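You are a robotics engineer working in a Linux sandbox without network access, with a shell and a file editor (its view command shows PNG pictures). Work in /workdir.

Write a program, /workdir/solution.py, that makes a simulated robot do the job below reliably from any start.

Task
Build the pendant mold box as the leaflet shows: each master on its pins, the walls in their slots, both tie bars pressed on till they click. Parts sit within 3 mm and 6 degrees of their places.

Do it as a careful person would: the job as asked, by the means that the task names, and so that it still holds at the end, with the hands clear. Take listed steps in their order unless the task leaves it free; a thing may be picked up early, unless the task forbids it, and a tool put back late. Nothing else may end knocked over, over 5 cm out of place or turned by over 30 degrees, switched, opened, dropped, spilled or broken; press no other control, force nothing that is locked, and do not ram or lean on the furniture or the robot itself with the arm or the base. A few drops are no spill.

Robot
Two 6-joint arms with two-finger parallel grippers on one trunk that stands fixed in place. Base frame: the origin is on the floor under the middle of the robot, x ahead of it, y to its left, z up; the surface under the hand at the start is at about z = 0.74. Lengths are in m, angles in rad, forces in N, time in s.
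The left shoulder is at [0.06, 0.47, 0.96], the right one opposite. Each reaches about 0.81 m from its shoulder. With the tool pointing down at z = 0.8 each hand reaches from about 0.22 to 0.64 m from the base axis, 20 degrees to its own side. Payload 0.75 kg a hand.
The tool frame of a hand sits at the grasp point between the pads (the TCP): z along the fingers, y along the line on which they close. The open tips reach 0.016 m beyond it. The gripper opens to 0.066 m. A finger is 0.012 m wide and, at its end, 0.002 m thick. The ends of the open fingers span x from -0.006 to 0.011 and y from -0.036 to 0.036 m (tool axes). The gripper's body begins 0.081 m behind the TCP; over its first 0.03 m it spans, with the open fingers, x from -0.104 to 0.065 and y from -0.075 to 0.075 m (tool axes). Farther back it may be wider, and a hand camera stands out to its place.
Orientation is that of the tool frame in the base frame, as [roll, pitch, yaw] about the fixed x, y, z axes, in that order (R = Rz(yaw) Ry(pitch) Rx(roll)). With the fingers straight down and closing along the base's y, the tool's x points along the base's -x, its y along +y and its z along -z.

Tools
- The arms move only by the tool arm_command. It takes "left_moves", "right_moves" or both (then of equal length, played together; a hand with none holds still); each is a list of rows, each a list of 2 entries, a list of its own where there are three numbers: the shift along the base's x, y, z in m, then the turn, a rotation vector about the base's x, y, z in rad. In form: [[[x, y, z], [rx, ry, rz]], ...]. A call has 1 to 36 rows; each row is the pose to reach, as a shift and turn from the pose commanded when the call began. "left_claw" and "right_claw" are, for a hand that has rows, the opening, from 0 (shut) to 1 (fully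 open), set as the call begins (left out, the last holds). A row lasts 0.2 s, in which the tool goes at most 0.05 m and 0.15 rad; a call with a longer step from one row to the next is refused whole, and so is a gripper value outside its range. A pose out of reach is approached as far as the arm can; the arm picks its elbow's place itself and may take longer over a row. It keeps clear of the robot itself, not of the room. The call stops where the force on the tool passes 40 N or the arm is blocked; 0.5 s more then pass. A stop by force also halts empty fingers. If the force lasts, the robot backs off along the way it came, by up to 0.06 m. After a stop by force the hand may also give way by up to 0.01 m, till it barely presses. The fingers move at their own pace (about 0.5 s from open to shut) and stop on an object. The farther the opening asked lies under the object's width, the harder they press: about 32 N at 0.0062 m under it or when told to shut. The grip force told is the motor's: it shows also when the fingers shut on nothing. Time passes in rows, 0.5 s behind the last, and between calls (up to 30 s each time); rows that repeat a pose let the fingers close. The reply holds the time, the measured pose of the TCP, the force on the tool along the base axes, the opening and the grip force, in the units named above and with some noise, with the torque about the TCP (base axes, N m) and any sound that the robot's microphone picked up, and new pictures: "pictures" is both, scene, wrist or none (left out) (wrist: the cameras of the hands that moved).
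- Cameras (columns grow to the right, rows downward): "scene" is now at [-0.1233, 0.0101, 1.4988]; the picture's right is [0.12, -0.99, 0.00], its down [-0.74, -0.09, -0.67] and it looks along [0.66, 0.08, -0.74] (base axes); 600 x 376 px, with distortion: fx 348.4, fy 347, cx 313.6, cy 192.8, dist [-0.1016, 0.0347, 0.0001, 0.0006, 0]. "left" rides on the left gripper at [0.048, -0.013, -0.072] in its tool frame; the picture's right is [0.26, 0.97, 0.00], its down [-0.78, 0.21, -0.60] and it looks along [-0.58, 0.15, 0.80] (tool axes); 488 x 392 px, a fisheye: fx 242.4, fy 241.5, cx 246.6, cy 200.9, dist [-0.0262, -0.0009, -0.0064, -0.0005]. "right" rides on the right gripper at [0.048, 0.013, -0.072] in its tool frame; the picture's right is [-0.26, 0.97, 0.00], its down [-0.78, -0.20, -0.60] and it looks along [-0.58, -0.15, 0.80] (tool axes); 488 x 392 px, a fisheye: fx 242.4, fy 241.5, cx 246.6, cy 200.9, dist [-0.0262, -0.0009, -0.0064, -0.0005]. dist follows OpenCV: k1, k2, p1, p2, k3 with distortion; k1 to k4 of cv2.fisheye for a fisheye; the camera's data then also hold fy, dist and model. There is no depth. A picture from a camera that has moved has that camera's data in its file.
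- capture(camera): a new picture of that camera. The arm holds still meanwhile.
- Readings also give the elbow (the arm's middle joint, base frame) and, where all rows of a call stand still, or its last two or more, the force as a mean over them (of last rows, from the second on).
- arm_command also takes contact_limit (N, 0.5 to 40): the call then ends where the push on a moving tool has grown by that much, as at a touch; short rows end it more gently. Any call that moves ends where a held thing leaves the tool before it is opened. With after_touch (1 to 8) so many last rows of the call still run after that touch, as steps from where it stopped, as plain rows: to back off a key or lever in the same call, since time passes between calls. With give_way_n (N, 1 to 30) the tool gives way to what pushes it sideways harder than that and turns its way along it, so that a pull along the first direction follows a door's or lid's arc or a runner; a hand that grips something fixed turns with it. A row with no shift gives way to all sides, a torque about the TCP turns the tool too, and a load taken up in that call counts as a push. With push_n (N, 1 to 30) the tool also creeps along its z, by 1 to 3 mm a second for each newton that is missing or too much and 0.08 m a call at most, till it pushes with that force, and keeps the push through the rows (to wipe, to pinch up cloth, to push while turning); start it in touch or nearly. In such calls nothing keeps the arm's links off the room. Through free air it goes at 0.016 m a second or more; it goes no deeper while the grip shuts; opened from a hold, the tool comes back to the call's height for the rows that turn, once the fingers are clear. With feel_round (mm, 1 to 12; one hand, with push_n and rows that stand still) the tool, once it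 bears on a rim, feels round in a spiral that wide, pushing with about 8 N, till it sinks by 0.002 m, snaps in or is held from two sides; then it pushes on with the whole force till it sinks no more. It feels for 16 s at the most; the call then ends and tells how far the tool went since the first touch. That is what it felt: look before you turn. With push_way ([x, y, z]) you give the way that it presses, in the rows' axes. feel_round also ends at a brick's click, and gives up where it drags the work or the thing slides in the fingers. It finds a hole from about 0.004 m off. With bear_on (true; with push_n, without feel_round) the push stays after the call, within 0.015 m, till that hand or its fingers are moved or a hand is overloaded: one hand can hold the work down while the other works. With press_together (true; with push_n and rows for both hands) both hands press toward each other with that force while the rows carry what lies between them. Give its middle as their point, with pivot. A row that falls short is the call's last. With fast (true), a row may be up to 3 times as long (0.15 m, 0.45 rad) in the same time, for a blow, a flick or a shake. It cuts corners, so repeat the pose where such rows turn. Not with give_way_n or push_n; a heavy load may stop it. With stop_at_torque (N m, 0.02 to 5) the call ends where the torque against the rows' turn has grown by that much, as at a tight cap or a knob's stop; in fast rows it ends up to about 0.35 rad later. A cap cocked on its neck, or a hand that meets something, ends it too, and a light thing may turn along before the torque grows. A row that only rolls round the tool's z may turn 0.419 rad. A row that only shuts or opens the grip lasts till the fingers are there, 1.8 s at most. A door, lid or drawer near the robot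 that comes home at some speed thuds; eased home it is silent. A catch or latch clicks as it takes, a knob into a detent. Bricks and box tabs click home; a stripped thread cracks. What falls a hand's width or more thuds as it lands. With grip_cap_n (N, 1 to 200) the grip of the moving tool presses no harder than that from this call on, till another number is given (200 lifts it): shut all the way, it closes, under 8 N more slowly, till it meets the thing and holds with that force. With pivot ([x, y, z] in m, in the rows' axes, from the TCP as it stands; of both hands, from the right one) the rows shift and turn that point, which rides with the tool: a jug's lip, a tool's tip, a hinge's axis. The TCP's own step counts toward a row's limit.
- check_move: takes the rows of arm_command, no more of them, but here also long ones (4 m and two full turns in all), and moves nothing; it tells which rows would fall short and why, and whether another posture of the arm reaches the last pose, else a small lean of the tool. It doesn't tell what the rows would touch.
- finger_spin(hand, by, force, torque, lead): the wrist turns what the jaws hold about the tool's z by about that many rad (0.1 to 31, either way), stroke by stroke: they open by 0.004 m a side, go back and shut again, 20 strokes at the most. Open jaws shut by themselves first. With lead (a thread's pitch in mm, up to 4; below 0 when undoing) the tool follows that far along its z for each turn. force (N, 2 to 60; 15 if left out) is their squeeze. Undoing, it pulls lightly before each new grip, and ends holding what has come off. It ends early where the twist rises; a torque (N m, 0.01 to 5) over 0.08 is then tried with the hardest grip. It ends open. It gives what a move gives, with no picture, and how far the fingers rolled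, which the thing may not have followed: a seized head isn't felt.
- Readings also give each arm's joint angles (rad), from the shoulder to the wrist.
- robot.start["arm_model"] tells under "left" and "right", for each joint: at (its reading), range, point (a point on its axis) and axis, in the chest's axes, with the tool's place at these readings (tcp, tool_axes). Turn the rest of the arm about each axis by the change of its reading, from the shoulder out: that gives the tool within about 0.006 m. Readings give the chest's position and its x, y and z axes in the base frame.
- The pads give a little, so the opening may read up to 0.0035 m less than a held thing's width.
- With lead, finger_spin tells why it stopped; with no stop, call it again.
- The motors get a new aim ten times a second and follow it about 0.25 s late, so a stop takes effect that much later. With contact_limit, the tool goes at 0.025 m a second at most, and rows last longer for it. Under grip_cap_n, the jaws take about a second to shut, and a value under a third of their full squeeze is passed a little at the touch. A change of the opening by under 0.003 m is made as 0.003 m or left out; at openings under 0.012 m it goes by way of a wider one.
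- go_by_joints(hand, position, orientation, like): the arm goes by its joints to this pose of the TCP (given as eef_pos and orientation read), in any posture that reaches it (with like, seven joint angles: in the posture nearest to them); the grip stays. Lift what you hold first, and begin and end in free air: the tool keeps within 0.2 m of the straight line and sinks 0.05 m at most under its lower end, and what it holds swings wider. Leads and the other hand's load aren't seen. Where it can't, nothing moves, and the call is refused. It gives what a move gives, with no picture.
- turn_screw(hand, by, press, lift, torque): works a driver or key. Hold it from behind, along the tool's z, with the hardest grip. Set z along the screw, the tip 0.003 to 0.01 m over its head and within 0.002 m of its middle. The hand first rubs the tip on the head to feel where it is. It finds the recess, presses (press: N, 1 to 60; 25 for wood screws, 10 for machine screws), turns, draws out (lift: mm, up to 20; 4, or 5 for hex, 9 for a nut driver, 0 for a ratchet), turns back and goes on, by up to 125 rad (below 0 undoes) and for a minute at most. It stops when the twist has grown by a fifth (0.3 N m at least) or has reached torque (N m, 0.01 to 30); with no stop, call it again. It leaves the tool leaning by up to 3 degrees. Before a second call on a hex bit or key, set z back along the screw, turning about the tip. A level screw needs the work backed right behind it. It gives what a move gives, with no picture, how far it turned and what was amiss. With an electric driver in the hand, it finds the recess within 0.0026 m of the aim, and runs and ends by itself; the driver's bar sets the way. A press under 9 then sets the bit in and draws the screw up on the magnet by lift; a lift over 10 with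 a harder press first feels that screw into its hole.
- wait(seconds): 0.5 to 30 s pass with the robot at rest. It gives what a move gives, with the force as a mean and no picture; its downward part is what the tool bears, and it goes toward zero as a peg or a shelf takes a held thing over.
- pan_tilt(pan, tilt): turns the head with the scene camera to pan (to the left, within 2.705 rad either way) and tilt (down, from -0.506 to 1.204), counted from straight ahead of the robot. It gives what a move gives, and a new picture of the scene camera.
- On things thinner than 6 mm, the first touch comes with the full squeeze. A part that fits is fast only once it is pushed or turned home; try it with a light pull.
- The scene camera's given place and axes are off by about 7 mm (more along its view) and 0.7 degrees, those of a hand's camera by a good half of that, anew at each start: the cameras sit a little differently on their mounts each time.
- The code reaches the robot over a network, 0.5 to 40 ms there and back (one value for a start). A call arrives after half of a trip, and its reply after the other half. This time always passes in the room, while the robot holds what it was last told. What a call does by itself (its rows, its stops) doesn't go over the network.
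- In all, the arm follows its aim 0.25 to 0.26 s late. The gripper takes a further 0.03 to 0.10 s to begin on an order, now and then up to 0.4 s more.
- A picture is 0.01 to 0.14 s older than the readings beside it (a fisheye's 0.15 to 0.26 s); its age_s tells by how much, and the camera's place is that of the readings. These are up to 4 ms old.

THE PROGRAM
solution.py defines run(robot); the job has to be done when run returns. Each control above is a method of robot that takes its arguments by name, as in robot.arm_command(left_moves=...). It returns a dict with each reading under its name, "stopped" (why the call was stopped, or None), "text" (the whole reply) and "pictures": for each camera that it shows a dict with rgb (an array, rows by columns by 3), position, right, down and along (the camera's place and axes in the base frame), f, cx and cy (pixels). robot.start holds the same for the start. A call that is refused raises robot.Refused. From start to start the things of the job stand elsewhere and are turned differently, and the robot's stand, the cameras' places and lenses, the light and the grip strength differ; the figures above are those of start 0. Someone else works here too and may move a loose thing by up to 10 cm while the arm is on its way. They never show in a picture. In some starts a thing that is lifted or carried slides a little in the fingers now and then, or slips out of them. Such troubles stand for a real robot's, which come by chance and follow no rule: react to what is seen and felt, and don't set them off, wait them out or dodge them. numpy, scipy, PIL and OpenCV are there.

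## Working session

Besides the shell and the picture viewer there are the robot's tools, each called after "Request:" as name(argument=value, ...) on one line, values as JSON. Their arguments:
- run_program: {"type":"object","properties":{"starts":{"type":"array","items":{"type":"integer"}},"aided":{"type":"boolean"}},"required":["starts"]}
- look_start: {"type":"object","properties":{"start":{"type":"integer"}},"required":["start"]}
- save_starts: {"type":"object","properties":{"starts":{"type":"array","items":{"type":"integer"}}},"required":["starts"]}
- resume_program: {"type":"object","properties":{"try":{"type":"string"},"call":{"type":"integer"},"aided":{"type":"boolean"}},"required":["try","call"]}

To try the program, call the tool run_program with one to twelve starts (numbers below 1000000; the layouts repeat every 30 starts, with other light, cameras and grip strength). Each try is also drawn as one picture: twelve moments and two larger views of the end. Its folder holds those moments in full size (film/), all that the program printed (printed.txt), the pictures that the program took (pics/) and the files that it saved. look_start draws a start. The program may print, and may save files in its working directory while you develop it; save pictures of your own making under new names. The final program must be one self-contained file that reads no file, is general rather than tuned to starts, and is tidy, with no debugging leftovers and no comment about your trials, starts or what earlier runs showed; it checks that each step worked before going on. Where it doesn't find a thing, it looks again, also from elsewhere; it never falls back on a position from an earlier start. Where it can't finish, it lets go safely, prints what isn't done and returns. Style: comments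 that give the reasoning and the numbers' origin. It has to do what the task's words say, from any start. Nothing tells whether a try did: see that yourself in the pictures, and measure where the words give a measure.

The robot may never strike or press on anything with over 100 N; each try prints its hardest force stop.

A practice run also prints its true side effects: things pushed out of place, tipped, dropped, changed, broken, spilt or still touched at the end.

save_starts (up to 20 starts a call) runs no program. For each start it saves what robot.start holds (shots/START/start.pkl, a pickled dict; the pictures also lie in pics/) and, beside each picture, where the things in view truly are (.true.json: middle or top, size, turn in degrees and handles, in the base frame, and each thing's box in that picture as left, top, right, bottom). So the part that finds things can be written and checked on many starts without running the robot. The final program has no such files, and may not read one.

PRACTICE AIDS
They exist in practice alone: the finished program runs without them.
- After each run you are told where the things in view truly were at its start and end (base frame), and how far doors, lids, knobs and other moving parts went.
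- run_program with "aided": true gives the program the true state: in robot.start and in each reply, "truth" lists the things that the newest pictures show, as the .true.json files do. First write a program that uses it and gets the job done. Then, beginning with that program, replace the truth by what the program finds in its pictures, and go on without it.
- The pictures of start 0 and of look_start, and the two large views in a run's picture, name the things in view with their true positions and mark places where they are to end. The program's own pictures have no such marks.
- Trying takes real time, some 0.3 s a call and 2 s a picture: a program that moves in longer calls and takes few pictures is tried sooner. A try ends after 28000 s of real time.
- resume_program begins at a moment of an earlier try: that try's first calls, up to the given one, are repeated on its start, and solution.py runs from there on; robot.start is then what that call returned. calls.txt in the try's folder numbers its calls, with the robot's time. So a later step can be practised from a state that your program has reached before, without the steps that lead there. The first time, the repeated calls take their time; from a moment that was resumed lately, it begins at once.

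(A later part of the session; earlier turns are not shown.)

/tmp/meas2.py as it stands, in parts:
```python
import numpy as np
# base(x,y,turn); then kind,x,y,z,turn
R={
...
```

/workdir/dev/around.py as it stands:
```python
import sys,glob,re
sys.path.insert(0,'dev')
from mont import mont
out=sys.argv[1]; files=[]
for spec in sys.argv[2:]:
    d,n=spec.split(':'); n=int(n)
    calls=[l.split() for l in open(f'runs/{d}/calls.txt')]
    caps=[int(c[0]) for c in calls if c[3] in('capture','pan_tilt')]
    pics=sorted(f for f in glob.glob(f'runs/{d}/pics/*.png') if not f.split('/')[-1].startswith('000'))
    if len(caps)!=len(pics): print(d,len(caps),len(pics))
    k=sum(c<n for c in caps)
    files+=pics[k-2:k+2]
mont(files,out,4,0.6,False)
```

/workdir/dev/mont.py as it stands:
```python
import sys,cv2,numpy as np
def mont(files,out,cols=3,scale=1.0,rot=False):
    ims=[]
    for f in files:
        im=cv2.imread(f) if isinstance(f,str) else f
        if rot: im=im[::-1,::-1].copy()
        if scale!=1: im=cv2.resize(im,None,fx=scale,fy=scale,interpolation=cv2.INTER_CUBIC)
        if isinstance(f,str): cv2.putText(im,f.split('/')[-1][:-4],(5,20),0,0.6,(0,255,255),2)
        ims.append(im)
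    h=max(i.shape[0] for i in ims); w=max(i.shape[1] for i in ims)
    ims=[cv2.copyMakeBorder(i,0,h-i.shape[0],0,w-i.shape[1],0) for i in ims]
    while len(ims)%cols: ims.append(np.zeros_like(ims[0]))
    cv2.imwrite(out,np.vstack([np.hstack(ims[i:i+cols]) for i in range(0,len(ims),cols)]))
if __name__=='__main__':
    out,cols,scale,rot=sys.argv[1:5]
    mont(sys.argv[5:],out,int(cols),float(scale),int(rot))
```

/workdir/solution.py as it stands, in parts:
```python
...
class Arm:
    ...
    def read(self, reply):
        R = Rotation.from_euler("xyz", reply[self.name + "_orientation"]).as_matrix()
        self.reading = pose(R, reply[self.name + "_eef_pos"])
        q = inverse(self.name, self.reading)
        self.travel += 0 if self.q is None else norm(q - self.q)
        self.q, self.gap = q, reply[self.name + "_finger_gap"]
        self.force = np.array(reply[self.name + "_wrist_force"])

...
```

Request:
run_program(starts=[464,465,466,467,468,469,470,471,472,473,474,475])

```text
start 464: the program ran to its end; ended at 739 s after 390 calls; force stops 0; side effects: none; picture: runs/041_start464/film.png
truly, at the start (base frame, m): mold box base middle [0.515, 0.111, 0.776], turned 105.0 degrees; heart master middle [0.354, 0.229, 0.746], turned -93.0 degrees; flower master middle [0.256, 0.186, 0.745], turned -164.0 degrees; teardrop master middle [0.345, 0.075, 0.746], turned -15.0 degrees; disc master middle [0.249, 0.057, 0.746], turned -162.0 degrees; long mold wall middle [0.267, 0.31, 0.77], turned -68.0 degrees; short mold wall middle [0.314, 0.329, 0.77], turned -68.0 degrees; long mold wall middle [0.36, 0.348, 0.77], turned -68.0 degrees; short mold wall middle [0.406, 0.367, 0.77], turned -68.0 degrees; tie bar middle [0.399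, -0.117, 0.747], turned -1.0 degrees; tie bar middle [0.569, -0.1, 0.747], turned 179.0 degrees; wall rack middle [0.337, 0.339, 0.749], turned -68.0 degrees
truly, at the end (base frame, m): mold box base middle [0.494, 0.138, 0.776], turned 99.0 degrees; heart master middle [0.476, 0.102, 0.762], turned 99.0 degrees; flower master middle [0.465, 0.167, 0.762], turned 98.0 degrees; teardrop master middle [0.522, 0.109, 0.762], turned 99.0 degrees; disc master middle [0.513, 0.174, 0.762], turned 99.0 degrees; long mold wall middle [0.44, 0.13, 0.778], turned 99.0 degrees; short mold wall middle [0.483, 0.212, 0.778], turned -171.0 degrees; long mold wall middle [0.548, 0.146, 0.778], turned 99.0 degrees; short mold wall middle [0.505, 0.064, 0.778], turned -171.0 degrees; tie bar middle [0.505, 0.061, 0.808], turned 98.0 degrees; tie bar middle [0.482, 0.215, 0.808], turned -81.0 degrees; wall rack middle [0.334, 0.338, 0.749], turned -68.0 degrees

start 465: the program ran to its end; ended at 969 s after 498 calls; force stops 0; side effects: none; picture: runs/041_start465/film.png
truly, at the start (base frame, m): mold box base middle [0.511, 0.092, 0.776], turned -67.0 degrees; heart master middle [0.256, -0.024, 0.746], turned -147.0 degrees; flower master middle [0.378, -0.239, 0.746], turned 122.0 degrees; teardrop master middle [0.291, -0.086, 0.746], turned 8.0 degrees; disc master middle [0.354, -0.009, 0.746], turned 79.0 degrees; long mold wall middle [0.353, 0.307, 0.77], turned -81.0 degrees; short mold wall middle [0.402, 0.314, 0.77], turned -81.0 degrees; long mold wall middle [0.452, 0.322, 0.77], turned -81.0 degrees; short mold wall middle [0.501, 0.33, 0.77], turned -81.0 degrees; tie bar middle [0.408, -0.123, 0.747], turned -5.0 degrees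; tie bar middle [0.518, -0.143, 0.747], turned -119.0 degrees; wall rack middle [0.427, 0.318, 0.749], turned -81.0 degrees; pendant mold box leaflet middle [0.791, 0.145, 0.873], turned -104.0 degrees
truly, at the end (base frame, m): mold box base middle [0.486, 0.132, 0.776], turned -81.0 degrees; heart master middle [0.504, 0.168, 0.762], turned -81.0 degrees; flower master middle [0.515, 0.103, 0.762], turned 99.0 degrees; teardrop master middle [0.458, 0.161, 0.762], turned -81.0 degrees; disc master middle [0.468, 0.096, 0.762], turned 100.0 degrees; long mold wall middle [0.541, 0.14, 0.778], turned 99.0 degrees; short mold wall middle [0.497, 0.058, 0.778], turned -171.0 degrees; long mold wall middle [0.432, 0.124, 0.778], turned -81.0 degrees; short mold wall middle [0.475, 0.206, 0.778], turned 9.0 degrees; tie bar middle [0.474, 0.209, 0.808], turned 99.0 degrees; tie bar middle [0.498, 0.055, 0.808], turned -81.0 degrees; wall rack middle [0.422, 0.318, 0.749], turned -81.0 degrees

start 466: the program ran to its end; ended at 635 s after 359 calls; force stops 0; side effects: none; picture: runs/041_start466/film.png
truly, at the start (base frame, m): mold box base middle [0.347, 0.072, 0.776], turned 179.0 degrees; heart master middle [0.197, 0.178, 0.746], turned 90.0 degrees; flower master middle [0.383, -0.166, 0.746], turned 161.0 degrees; teardrop master middle [0.232, -0.053, 0.746], turned -110.0 degrees; disc master middle [0.246, -0.167, 0.746], turned 56.0 degrees; long mold wall middle [0.309, 0.238, 0.77], turned -87.0 degrees; short mold wall middle [0.359, 0.241, 0.77], turned -87.0 degrees; long mold wall middle [0.409, 0.243, 0.77], turned -87.0 degrees; short mold wall middle [0.459, 0.246, 0.77], turned -87.0 degrees; tie bar middle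 [0.493, -0.195, 0.747], turned -149.0 degrees; tie bar middle [0.506, 0.09, 0.747], turned -150.0 degrees; wall rack middle [0.384, 0.242, 0.749], turned -87.0 degrees; pendant mold box leaflet middle [0.71, 0.041, 0.873], turned -85.0 degrees
truly, at the end (base frame, m): mold box base middle [0.347, 0.072, 0.776], turned 180.0 degrees; heart master middle [0.38, 0.049, 0.762], turned 179.0 degrees; flower master middle [0.314, 0.049, 0.762], turned 180.0 degrees; teardrop master middle [0.38, 0.095, 0.762], turned 179.0 degrees; disc master middle [0.314, 0.097, 0.762], turned -1.0 degrees; long mold wall middle [0.348, 0.127, 0.778], turned 0.0 degrees; short mold wall middle [0.422, 0.072, 0.778], turned -90.0 degrees; long mold wall middle [0.347, 0.017, 0.778], turned 180.0 degrees; short mold wall middle [0.272, 0.072, 0.778], turned 90.0 degrees; tie bar middle [0.269, 0.073, 0.808], turned 179.0 degrees; tie bar middle [0.425, 0.071, 0.808], turned 0.0 degrees; wall rack middle [0.382, 0.242, 0.749], turned -87.0 degrees

start 467: the program ran to its end; ended at 901 s after 461 calls; force stops 0; side effects: none; picture: runs/041_start467/film.png
truly, at the start (base frame, m): mold box base middle [0.507, 0.021, 0.776], turned -143.0 degrees; heart master middle [0.368, -0.234, 0.746], turned -94.0 degrees; flower master middle [0.569, -0.143, 0.746], turned -85.0 degrees; teardrop master middle [0.64, -0.172, 0.746], turned -44.0 degrees; disc master middle [0.31, -0.217, 0.746], turned 149.0 degrees; long mold wall middle [0.305, 0.204, 0.77], turned -74.0 degrees; short mold wall middle [0.353, 0.218, 0.77], turned -74.0 degrees; long mold wall middle [0.401, 0.231, 0.77], turned -74.0 degrees; short mold wall middle [0.449, 0.245,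 0.77], turned -74.0 degrees; tie bar middle [0.266, 0.05, 0.747], turned 148.0 degrees; tie bar middle [0.595, -0.276, 0.747], turned 93.0 degrees; wall rack middle [0.377, 0.224, 0.749], turned -74.0 degrees
truly, at the end (base frame, m): mold box base middle [0.366, 0.04, 0.776], turned -134.0 degrees; heart master middle [0.406, 0.048, 0.762], turned -134.0 degrees; flower master middle [0.361, 0.0, 0.762], turned 46.0 degrees; teardrop master middle [0.373, 0.08, 0.762], turned -134.0 degrees; disc master middle [0.326, 0.033, 0.762], turned 45.0 degrees; long mold wall middle [0.406, 0.002, 0.778], turned 46.0 degrees; short mold wall middle [0.314, -0.013, 0.778], turned -44.0 degrees; long mold wall middle [0.328, 0.078, 0.778], turned 46.0 degrees; short mold wall middle [0.419, 0.094, 0.778], turned 136.0 degrees; tie bar middle [0.421, 0.096, 0.808], turned 46.0 degrees; tie bar middle [0.312, -0.016, 0.808], turned 46.0 degrees; wall rack middle [0.374, 0.225, 0.749], turned -75.0 degrees

start 468: the program ran to its end; ended at 708 s after 393 calls; force stops 0; side effects: none; picture: runs/041_start468/film.png
truly, at the start (base frame, m): mold box base middle [0.469, -0.032, 0.776], turned 90.0 degrees; heart master middle [0.356, -0.312, 0.746], turned -70.0 degrees; flower master middle [0.458, -0.275, 0.746], turned -159.0 degrees; teardrop master middle [0.271, -0.164, 0.746], turned 54.0 degrees; disc master middle [0.311, -0.098, 0.746], turned 77.0 degrees; long mold wall middle [0.289, 0.174, 0.77], turned -103.0 degrees; short mold wall middle [0.337, 0.163, 0.77], turned -103.0 degrees; long mold wall middle [0.386, 0.151, 0.77], turned -103.0 degrees; short mold wall middle [0.434, 0.139, 0.77], turned -103.0 degrees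; tie bar middle [0.483, -0.205, 0.747], turned 101.0 degrees; tie bar middle [0.221, -0.281, 0.747], turned 143.0 degrees; wall rack middle [0.362, 0.157, 0.749], turned -103.0 degrees
truly, at the end (base frame, m): mold box base middle [0.355, -0.033, 0.776], turned 70.0 degrees; heart master middle [0.322, -0.057, 0.762], turned 70.0 degrees; flower master middle [0.343, 0.006, 0.762], turned -109.0 degrees; teardrop master middle [0.366, -0.072, 0.762], turned 70.0 degrees; disc master middle [0.389, -0.01, 0.762], turned -109.0 degrees; long mold wall middle [0.303, -0.015, 0.778], turned 71.0 degrees; short mold wall middle [0.38, 0.037, 0.778], turned 161.0 degrees; long mold wall middle [0.407, -0.052, 0.778], turned 70.0 degrees; short mold wall middle [0.33, -0.103, 0.778], turned 160.0 degrees; tie bar middle [0.329, -0.107, 0.808], turned -110.0 degrees; tie bar middle [0.381, 0.04, 0.808], turned -109.0 degrees; wall rack middle [0.359, 0.158, 0.749], turned -103.0 degrees

start 469: the program ran to its end; ended at 819 s after 473 calls; force stops 0; side effects: none; picture: runs/041_start469/film.png
truly, at the start (base frame, m): mold box base middle [0.482, -0.061, 0.776], turned 130.0 degrees; heart master middle [0.313, -0.11, 0.746], turned 0.0 degrees; flower master middle [0.262, -0.312, 0.745], turned -154.0 degrees; teardrop master middle [0.483, -0.33, 0.746], turned -17.0 degrees; disc master middle [0.262, -0.017, 0.746], turned -6.0 degrees; long mold wall middle [0.276, 0.156, 0.77], turned -85.0 degrees; short mold wall middle [0.326, 0.16, 0.77], turned -85.0 degrees; long mold wall middle [0.376, 0.164, 0.77], turned -85.0 degrees; short mold wall middle [0.426, 0.168, 0.77], turned -85.0 degrees; tie bar middle [0.337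, -0.338, 0.747], turned -174.0 degrees; tie bar middle [0.587, -0.332, 0.747], turned 8.0 degrees; wall rack middle [0.351, 0.162, 0.749], turned -85.0 degrees
truly, at the end (base frame, m): mold box base middle [0.37, -0.015, 0.776], turned 179.0 degrees; heart master middle [0.403, -0.038, 0.762], turned 179.0 degrees; flower master middle [0.337, -0.038, 0.762], turned 179.0 degrees; teardrop master middle [0.403, 0.008, 0.762], turned 179.0 degrees; disc master middle [0.337, 0.01, 0.762], turned 179.0 degrees; long mold wall middle [0.371, 0.04, 0.778], turned 179.0 degrees; short mold wall middle [0.445, -0.016, 0.778], turned 90.0 degrees; long mold wall middle [0.369, -0.069, 0.778], turned 179.0 degrees; short mold wall middle [0.295, -0.014, 0.778], turned 89.0 degrees; tie bar middle [0.448, -0.016, 0.808], turned -1.0 degrees; tie bar middle [0.292, -0.014, 0.808], turned 179.0 degrees; wall rack middle [0.349, 0.162, 0.749], turned -85.0 degrees

start 470: the program ran to its end; ended at 839 s after 451 calls; force stops 0; side effects: none; picture: runs/041_start470/film.png
truly, at the start (base frame, m): mold box base middle [0.517, 0.037, 0.776], turned 142.0 degrees; heart master middle [0.293, -0.215, 0.746], turned -10.0 degrees; flower master middle [0.31, 0.031, 0.746], turned -179.0 degrees; teardrop master middle [0.289, -0.278, 0.746], turned -9.0 degrees; disc master middle [0.356, 0.086, 0.746], turned -98.0 degrees; long mold wall middle [0.284, 0.279, 0.77], turned -112.0 degrees; short mold wall middle [0.331, 0.26, 0.77], turned -112.0 degrees; long mold wall middle [0.377, 0.242, 0.77], turned -112.0 degrees; short mold wall middle [0.423, 0.223, 0.77], turned -112.0 degrees; tie bar middle [0.397, -0.187, 0.747], turned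 4.0 degrees; tie bar middle [0.538, -0.238, 0.747], turned -17.0 degrees; wall rack middle [0.354, 0.251, 0.749], turned -112.0 degrees
truly, at the end (base frame, m): mold box base middle [0.43, 0.068, 0.776], turned 177.0 degrees; heart master middle [0.462, 0.043, 0.762], turned 176.0 degrees; flower master middle [0.395, 0.046, 0.762], turned 177.0 degrees; teardrop master middle [0.464, 0.089, 0.762], turned 177.0 degrees; disc master middle [0.399, 0.094, 0.762], turned 177.0 degrees; long mold wall middle [0.433, 0.123, 0.778], turned 177.0 degrees; short mold wall middle [0.505, 0.063, 0.778], turned 87.0 degrees; long mold wall middle [0.427, 0.013, 0.778], turned 177.0 degrees; short mold wall middle [0.355, 0.072, 0.778], turned -93.0 degrees; tie bar middle [0.508, 0.064, 0.808], turned 177.0 degrees; tie bar middle [0.352, 0.072, 0.808], turned -3.0 degrees; wall rack middle [0.351, 0.252, 0.749], turned -112.0 degrees

start 471: the program ran to its end; ended at 721 s after 399 calls; force stops 0; side effects: none; picture: runs/041_start471/film.png
truly, at the start (base frame, m): mold box base middle [0.424, 0.131, 0.776], turned 175.0 degrees; heart master middle [0.336, -0.078, 0.746], turned 133.0 degrees; flower master middle [0.246, -0.108, 0.746], turned 27.0 degrees; teardrop master middle [0.271, 0.084, 0.746], turned -5.0 degrees; disc master middle [0.504, -0.158, 0.746], turned 130.0 degrees; long mold wall middle [0.382, 0.332, 0.77], turned -86.0 degrees; short mold wall middle [0.431, 0.336, 0.77], turned -86.0 degrees; long mold wall middle [0.481, 0.339, 0.77], turned -86.0 degrees; short mold wall middle [0.531, 0.343, 0.77], turned -86.0 degrees; tie bar middle [0.431, -0.196, 0.747], turned -16.0 degrees; tie bar middle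 [0.316, -0.226, 0.747], turned -77.0 degrees; wall rack middle [0.456, 0.337, 0.749], turned -86.0 degrees
truly, at the end (base frame, m): mold box base middle [0.424, 0.131, 0.776], turned 175.0 degrees; heart master middle [0.455, 0.105, 0.762], turned 174.0 degrees; flower master middle [0.39, 0.11, 0.762], turned -5.0 degrees; teardrop master middle [0.46, 0.151, 0.762], turned 175.0 degrees; disc master middle [0.394, 0.158, 0.762], turned 175.0 degrees; long mold wall middle [0.419, 0.077, 0.778], turned 175.0 degrees; short mold wall middle [0.5, 0.125, 0.778], turned -95.0 degrees; long mold wall middle [0.429, 0.186, 0.778], turned 175.0 degrees; short mold wall middle [0.35, 0.137, 0.778], turned -95.0 degrees; tie bar middle [0.502, 0.124, 0.808], turned 175.0 degrees; tie bar middle [0.347, 0.138, 0.808], turned 175.0 degrees; wall rack middle [0.453, 0.337, 0.749], turned -86.0 degrees

start 472: the program ran to its end; ended at 669 s after 360 calls; force stops 0; side effects: none; picture: runs/041_start472/film.png
truly, at the start (base frame, m): mold box base middle [0.486, 0.124, 0.776], turned -38.0 degrees; heart master middle [0.316, -0.027, 0.746], turned 159.0 degrees; flower master middle [0.26, -0.19, 0.746], turned 131.0 degrees; teardrop master middle [0.329, 0.113, 0.746], turned -162.0 degrees; disc master middle [0.248, 0.069, 0.746], turned 31.0 degrees; long mold wall middle [0.254, 0.327, 0.77], turned -82.0 degrees; short mold wall middle [0.303, 0.334, 0.77], turned -82.0 degrees; long mold wall middle [0.353, 0.341, 0.77], turned -82.0 degrees; short mold wall middle [0.402, 0.347, 0.77], turned -82.0 degrees; tie bar middle [0.416, -0.084, 0.747], turned -14.0 degrees; tie bar middle [0.51, -0.094, 0.747], turned 18.0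 degrees; wall rack middle [0.328, 0.337, 0.749], turned -82.0 degrees
truly, at the end (base frame, m): mold box base middle [0.429, 0.163, 0.776], turned -53.0 degrees; heart master middle [0.428, 0.203, 0.762], turned -53.0 degrees; flower master middle [0.468, 0.15, 0.762], turned 126.0 degrees; teardrop master middle [0.391, 0.175, 0.762], turned -53.0 degrees; disc master middle [0.43, 0.121, 0.762], turned -53.0 degrees; long mold wall middle [0.473, 0.195, 0.778], turned 127.0 degrees; short mold wall middle [0.384, 0.222, 0.778], turned 37.0 degrees; long mold wall middle [0.385, 0.129, 0.778], turned -53.0 degrees; short mold wall middle [0.473, 0.102, 0.778], turned 37.0 degrees; tie bar middle [0.383, 0.225, 0.808], turned -54.0 degrees; tie bar middle [0.476, 0.1, 0.808], turned -53.0 degrees; wall rack middle [0.325, 0.337, 0.749], turned -82.0 degrees

start 473: the program ran to its end; ended at 1017 s after 549 calls; force stops 0; side effects: none; picture: runs/041_start473/film.png
truly, at the start (base frame, m): mold box base middle [0.524, 0.1, 0.776], turned -176.0 degrees; heart master middle [0.282, 0.175, 0.746], turned 145.0 degrees; flower master middle [0.27, -0.023, 0.746], turned 123.0 degrees; teardrop master middle [0.361, 0.127, 0.746], turned -123.0 degrees; disc master middle [0.333, -0.094, 0.746], turned -180.0 degrees; long mold wall middle [0.401, 0.316, 0.77], turned -115.0 degrees; short mold wall middle [0.446, 0.295, 0.77], turned -115.0 degrees; long mold wall middle [0.492, 0.275, 0.77], turned -115.0 degrees; short mold wall middle [0.537, 0.254, 0.77], turned -115.0 degrees; tie bar middle [0.458, -0.119, 0.747], turned -179.0 degrees; tie bar middle [0.586, -0.047, 0.747], turned -72.0 degrees; wall rack middle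 [0.469, 0.285, 0.749], turned -115.0 degrees
truly, at the end (base frame, m): mold box base middle [0.509, 0.104, 0.776], turned -172.0 degrees; heart master middle [0.545, 0.086, 0.762], turned -172.0 degrees; flower master middle [0.48, 0.075, 0.762], turned -171.0 degrees; teardrop master middle [0.539, 0.131, 0.762], turned -172.0 degrees; disc master middle [0.473, 0.123, 0.762], turned -171.0 degrees; long mold wall middle [0.517, 0.049, 0.778], turned 9.0 degrees; short mold wall middle [0.583, 0.115, 0.778], turned 99.0 degrees; long mold wall middle [0.502, 0.158, 0.778], turned -171.0 degrees; short mold wall middle [0.435, 0.093, 0.778], turned -81.0 degrees; tie bar middle [0.586, 0.115, 0.808], turned -172.0 degrees; tie bar middle [0.432, 0.092, 0.808], turned 8.0 degrees; wall rack middle [0.464, 0.287, 0.749], turned -115.0 degrees

start 474: the program ran to its end; ended at 829 s after 463 calls; force stops 0; side effects: none; picture: runs/041_start474/film.png
truly, at the start (base frame, m): mold box base middle [0.528, 0.153, 0.776], turned 8.0 degrees; heart master middle [0.37, 0.126, 0.746], turned -37.0 degrees; flower master middle [0.366, -0.01, 0.746], turned -44.0 degrees; teardrop master middle [0.376, -0.187, 0.746], turned 176.0 degrees; disc master middle [0.556, 0.021, 0.746], turned 126.0 degrees; long mold wall middle [0.321, 0.311, 0.77], turned -63.0 degrees; short mold wall middle [0.365, 0.334, 0.77], turned -63.0 degrees; long mold wall middle [0.41, 0.357, 0.77], turned -63.0 degrees; short mold wall middle [0.454, 0.379, 0.77], turned -63.0 degrees; tie bar middle [0.404, -0.098, 0.747], turned -67.0 degrees; tie bar middle [0.594, -0.126, 0.747], turned -166.0 degrees; wall rack middle [0.387, 0.345, 0.749], turned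 -63.0 degrees
truly, at the end (base frame, m): mold box base middle [0.528, 0.152, 0.776], turned 8.0 degrees; heart master middle [0.492, 0.17, 0.762], turned 8.0 degrees; flower master middle [0.558, 0.181, 0.762], turned 8.0 degrees; teardrop master middle [0.499, 0.125, 0.762], turned 8.0 degrees; disc master middle [0.564, 0.133, 0.762], turned -172.0 degrees; long mold wall middle [0.521, 0.207, 0.778], turned 8.0 degrees; short mold wall middle [0.454, 0.141, 0.778], turned 98.0 degrees; long mold wall middle [0.535, 0.098, 0.778], turned -172.0 degrees; short mold wall middle [0.603, 0.163, 0.778], turned 98.0 degrees; tie bar middle [0.451, 0.141, 0.808], turned 8.0 degrees; tie bar middle [0.605, 0.163, 0.808], turned -172.0 degrees; wall rack middle [0.387, 0.345, 0.749], turned -63.0 degrees

start 475: the program ran to its end; ended at 752 s after 406 calls; force stops 0; side effects: none; picture: runs/041_start475/film.png
truly, at the start (base frame, m): mold box base middle [0.432, -0.042, 0.776], turned 91.0 degrees; heart master middle [0.253, 0.117, 0.746], turned -28.0 degrees; flower master middle [0.274, -0.09, 0.746], turned -12.0 degrees; teardrop master middle [0.247, -0.266, 0.746], turned -1.0 degrees; disc master middle [0.386, -0.319, 0.746], turned -65.0 degrees; long mold wall middle [0.321, 0.215, 0.77], turned -102.0 degrees; short mold wall middle [0.37, 0.204, 0.77], turned -102.0 degrees; long mold wall middle [0.419, 0.194, 0.77], turned -102.0 degrees; short mold wall middle [0.468, 0.184, 0.77], turned -102.0 degrees; tie bar middle [0.559, -0.244, 0.747], turned -139.0 degrees; tie bar middle [0.355, -0.24, 0.747], turned 86.0 degrees; wall rack middle [0.395, 0.199, 0.749], turned -102.0 degrees
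truly, at the end (base frame, m): mold box base middle [0.394, -0.003, 0.776], turned 73.0 degrees; heart master middle [0.363, -0.027, 0.762], turned 74.0 degrees; flower master middle [0.381, 0.036, 0.762], turned -107.0 degrees; teardrop master middle [0.407, -0.041, 0.762], turned 72.0 degrees; disc master middle [0.427, 0.021, 0.762], turned 72.0 degrees; long mold wall middle [0.447, -0.02, 0.778], turned 73.0 degrees; short mold wall middle [0.372, -0.075, 0.778], turned 163.0 degrees; long mold wall middle [0.342, 0.013, 0.778], turned 73.0 degrees; short mold wall middle [0.417, 0.068, 0.778], turned 163.0 degrees; tie bar middle [0.371, -0.078, 0.808], turned -107.0 degrees; tie bar middle [0.418, 0.071, 0.808], turned 73.0 degrees; wall rack middle [0.388, 0.201, 0.749], turned -102.0 degrees
```

```bash
cd /workdir; python3 - <<'E'
s=open('/tmp/meas2.py').read()
R='''R={
464:[(.494,.138,99),'H .476 .102 .762 99','F .465 .167 .762 98','T .522 .109 .762 99','D .513 .174 .762 99','L .44 .13 .778 99','S .483 .212 .778 -171','L .548 .146 .778 99','S .505 .064 .778 -171','B .505 .061 .808 98','B .482 .215 .808 -81'],
465:[(.486,.132,-81),'H .504 .168 .762 -81','F .515 .103 .762 99','T .458 .161 .762 -81','D .468 .096 .762 100','L .541 .14 .778 99','S .497 .058 .778 -171','L .432 .124 .778 -81','S .475 .206 .778 9','B .474 .209 .808 99','B .498 .055 .808 -81'],
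466:[(.347,.072,180),'H .38 .049 .762 179','F .314 .049 .762 180','T .38 .095 .762 179','D .314 .097 .762 -1','L .348 .127 .778 0','S .422 .072 .778 -90','L .347 .017 .778 180','S .272 .072 .778 90','B .269 .073 .808 179','B .425 .071 .808 0'],
467:[(.366,.04,-134),'H .406 .048 .762 -134','F .361 0 .762 46','T .373 .08 .762 -134','D .326 .033 .762 45','L .406 .002 .778 46','S .314 -.013 .778 -44','L .328 .078 .778 46','S .419 .094 .778 136','B .421 .096 .808 46','B .312 -.016 .808 46'],
468:[(.355,-.033,70),'H .322 -.057 .762 70','F .343 .006 .762 -109','T .366 -.072 .762 70','D .389 -.01 .762 -109','L .303 -.015 .778 71','S .38 .037 .778 161','L .407 -.052 .778 70','S .33 -.103 .778 160','B .329 -.107 .808 -110','B .381 .04 .808 -109'],
469:[(.37,-.015,179),'H .403 -.038 .762 179','F .337 -.038 .762 179','T .403 .008 .762 179','D .337 .01 .762 179','L .371 .04 .778 179','S .445 -.016 .778 90','L .369 -.069 .778 179','S .295 -.014 .778 89','B .448 -.016 .808 -1','B .292 -.014 .808 179'],
470:[(.43,.068,177),'H .462 .043 .762 176','F .395 .046 .762 177','T .464 .089 .762 177','D .399 .094 .762 177','L .433 .123 .778 177','S .505 .063 .778 87','L .427 .013 .778 177','S .355 .072 .778 -93','B .508 .064 .808 177','B .352 .072 .808 -3'],
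471:[(.424,.131,175),'H .455 .105 .762 174','F .39 .11 .762 -5','T .46 .151 .762 175','D .394 .158 .762 175','L .419 .077 .778 175','S .5 .125 .778 -95','L .429 .186 .778 175','S .35 .137 .778 -95','B .502 .124 .808 175','B .347 .138 .808 175'],
472:[(.429,.163,-53),'H .428 .203 .762 -53','F .468 .15 .762 126','T .391 .175 .762 -53','D .43 .121 .762 -53','L .473 .195 .778 127','S .384 .222 .778 37','L .385 .129 .778 -53','S .473 .102 .778 37','B .383 .225 .808 -54','B .476 .1 .808 -53'],
473:[(.509,.104,-172),'H .545 .086 .762 -172','F .48 .075 .762 -171','T .539 .131 .762 -172','D .473 .123 .762 -171','L .517 .049 .778 9','S .583 .115 .778 99','L .502 .158 .778 -171','S .435 .093 .778 -81','B .586 .115 .808 -172','B .432 .092 .808 8'],
474:[(.528,.152,8),'H .492 .17 .762 8','F .558 .181 .762 8','T .499 .125 .762 8','D .564 .133 .762 -172','L .521 .207 .778 8','S .454 .141 .778 98','L .535 .098 .778 -172','S .603 .163 .778 98','B .451 .141 .808 8','B .605 .163 .808 -172'],
475:[(.394,-.003,73),'H .363 -.027 .762 74','F .381 .036 .762 -107','T .407 -.041 .762 72','D .427 .021 .762 72','L .447 -.02 .778 73','S .372 -.075 .778 163','L .342 .013 .778 73','S .417 .068 .778 163','B .371 -.078 .808 -107','B .418 .071 .808 73']}
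'''
exec('import numpy as np\n'+R+s[s.index('P=dict'):])
E
specs=""; for d in runs/041_*; do w=$(grep ' wait' $d/calls.txt | awk '{printf "%s ",$1}'); echo "${d#runs/} printed=$(wc -c < $d/printed.txt) waits: $w"; done; cmp solution.py final_041.py && echo same
```

```text
464 10 worst mm 1.2 deg 1.0
465 10 worst mm 0.9 deg 1.0
466 10 worst mm 1.0 deg 1.0
467 10 worst mm 1.6 deg 1.0
468 10 worst mm 1.0 deg 1.0
469 10 worst mm 1.0 deg 1.0
470 10 worst mm 1.1 deg 1.0
471 10 worst mm 1.4 deg 1.0
472 10 worst mm 1.6 deg 1.0
473 10 worst mm 1.2 deg 1.0
474 10 worst mm 0.9 deg 0.0
475 10 worst mm 1.3 deg 1.0
041_start464 printed=0 waits: 120 
041_start465 printed=0 waits: 86 123 382 455 
041_start466 printed=0 waits: 
041_start467 printed=0 waits: 22 206 219 
041_start468 printed=0 waits: 
041_start469 printed=0 waits: 287 
041_start470 printed=0 waits: 95 357 
041_start471 printed=0 waits: 97 
041_start472 printed=0 waits: 
041_start473 printed=0 waits: 61 304 343 363 
041_start474 printed=0 waits: 
041_start475 printed=0 waits: 
same
```

```bash
cd /workdir; sed -i 's/4,0.6,False/4,0.5,False/' dev/around.py; python3 dev/around.py v/m1.png 041_start464:120 041_start465:86 041_start465:123 041_start465:382 041_start465:455 041_start467:22 041_start467:206 041_start467:219 >/dev/null; python3 dev/around.py v/m2.png 041_start469:287 041_start470:95 041_start470:357 041_start471:97 041_start473:61 041_start473:304 041_start473:343 041_start473:363 > /dev/null
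```

```text
(no output)
```

View /workdir/v/m1.png

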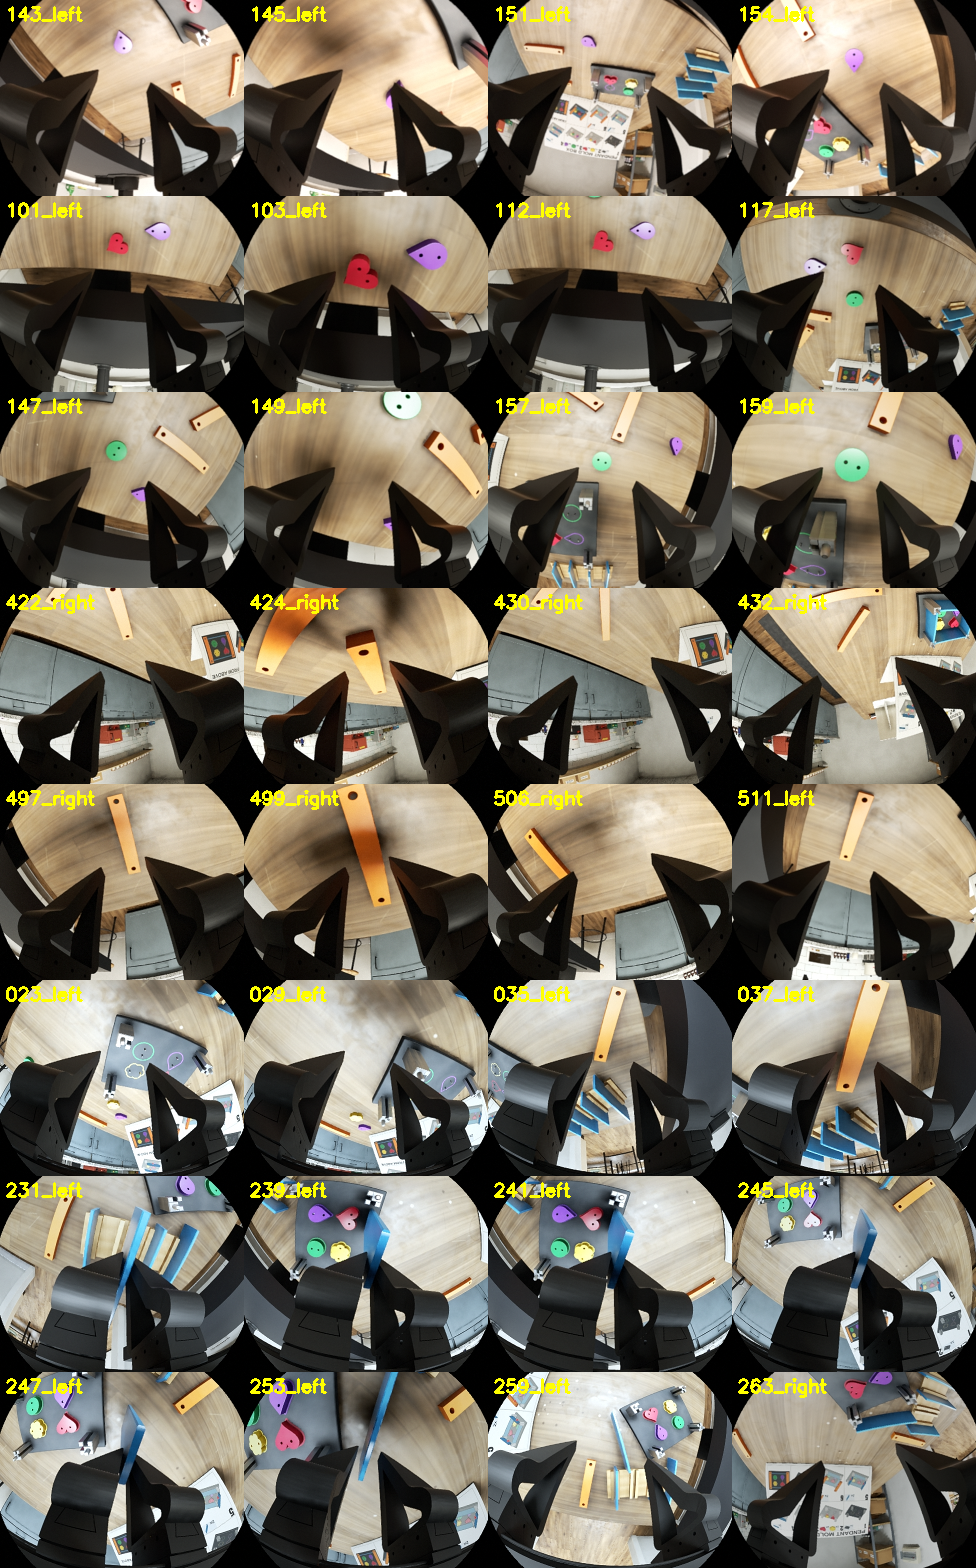

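View /workdir/v/m2.png

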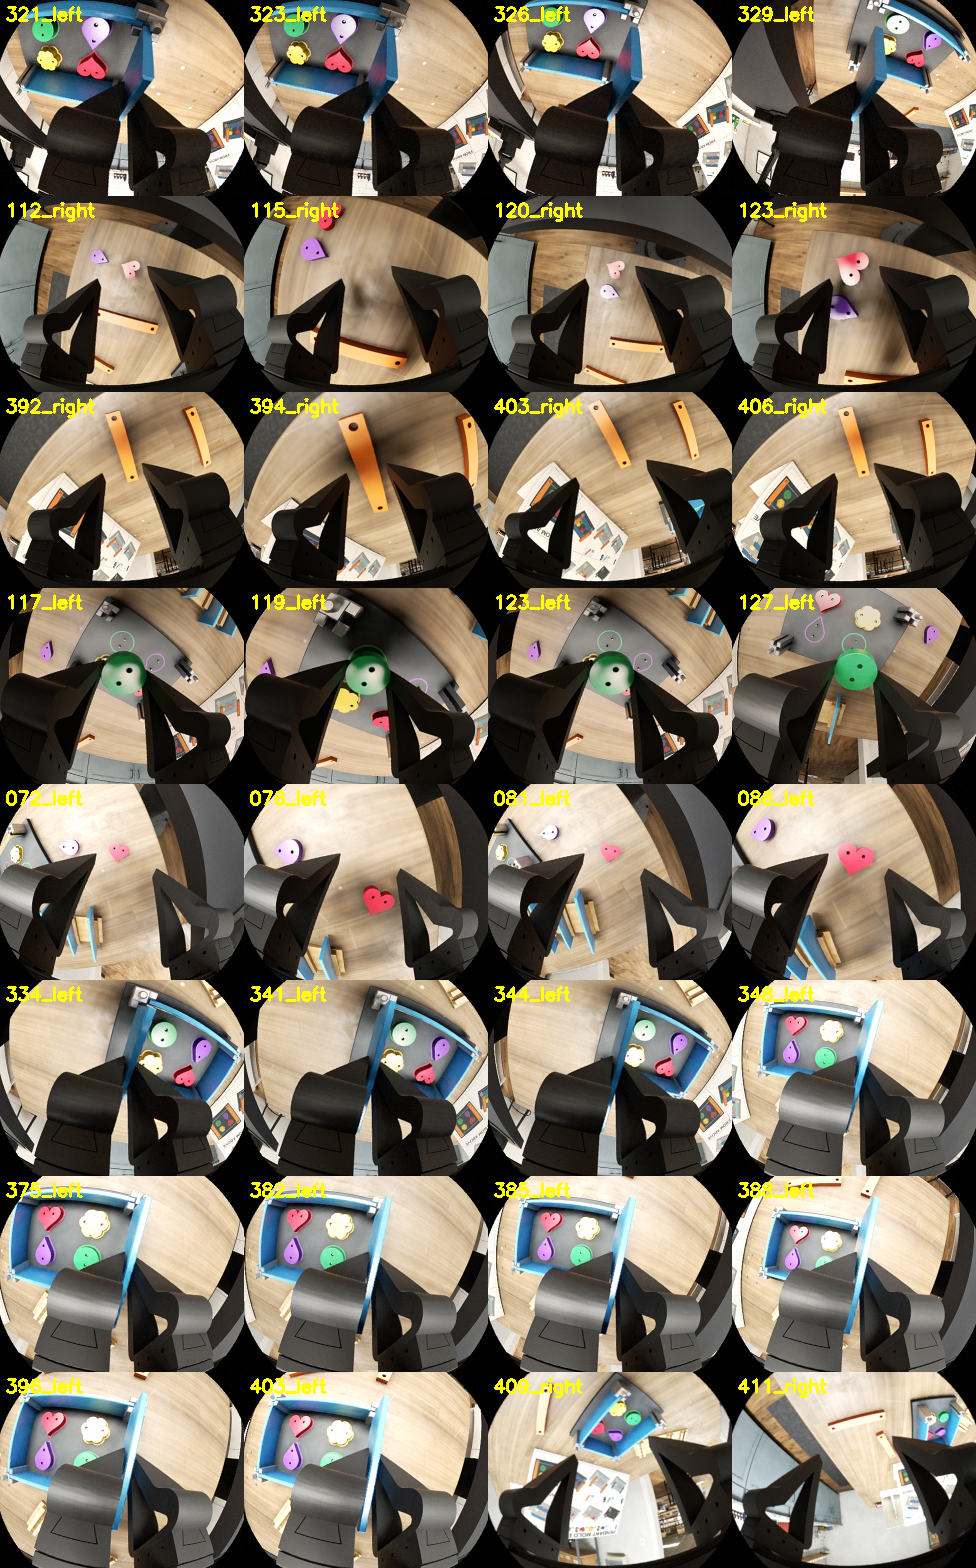

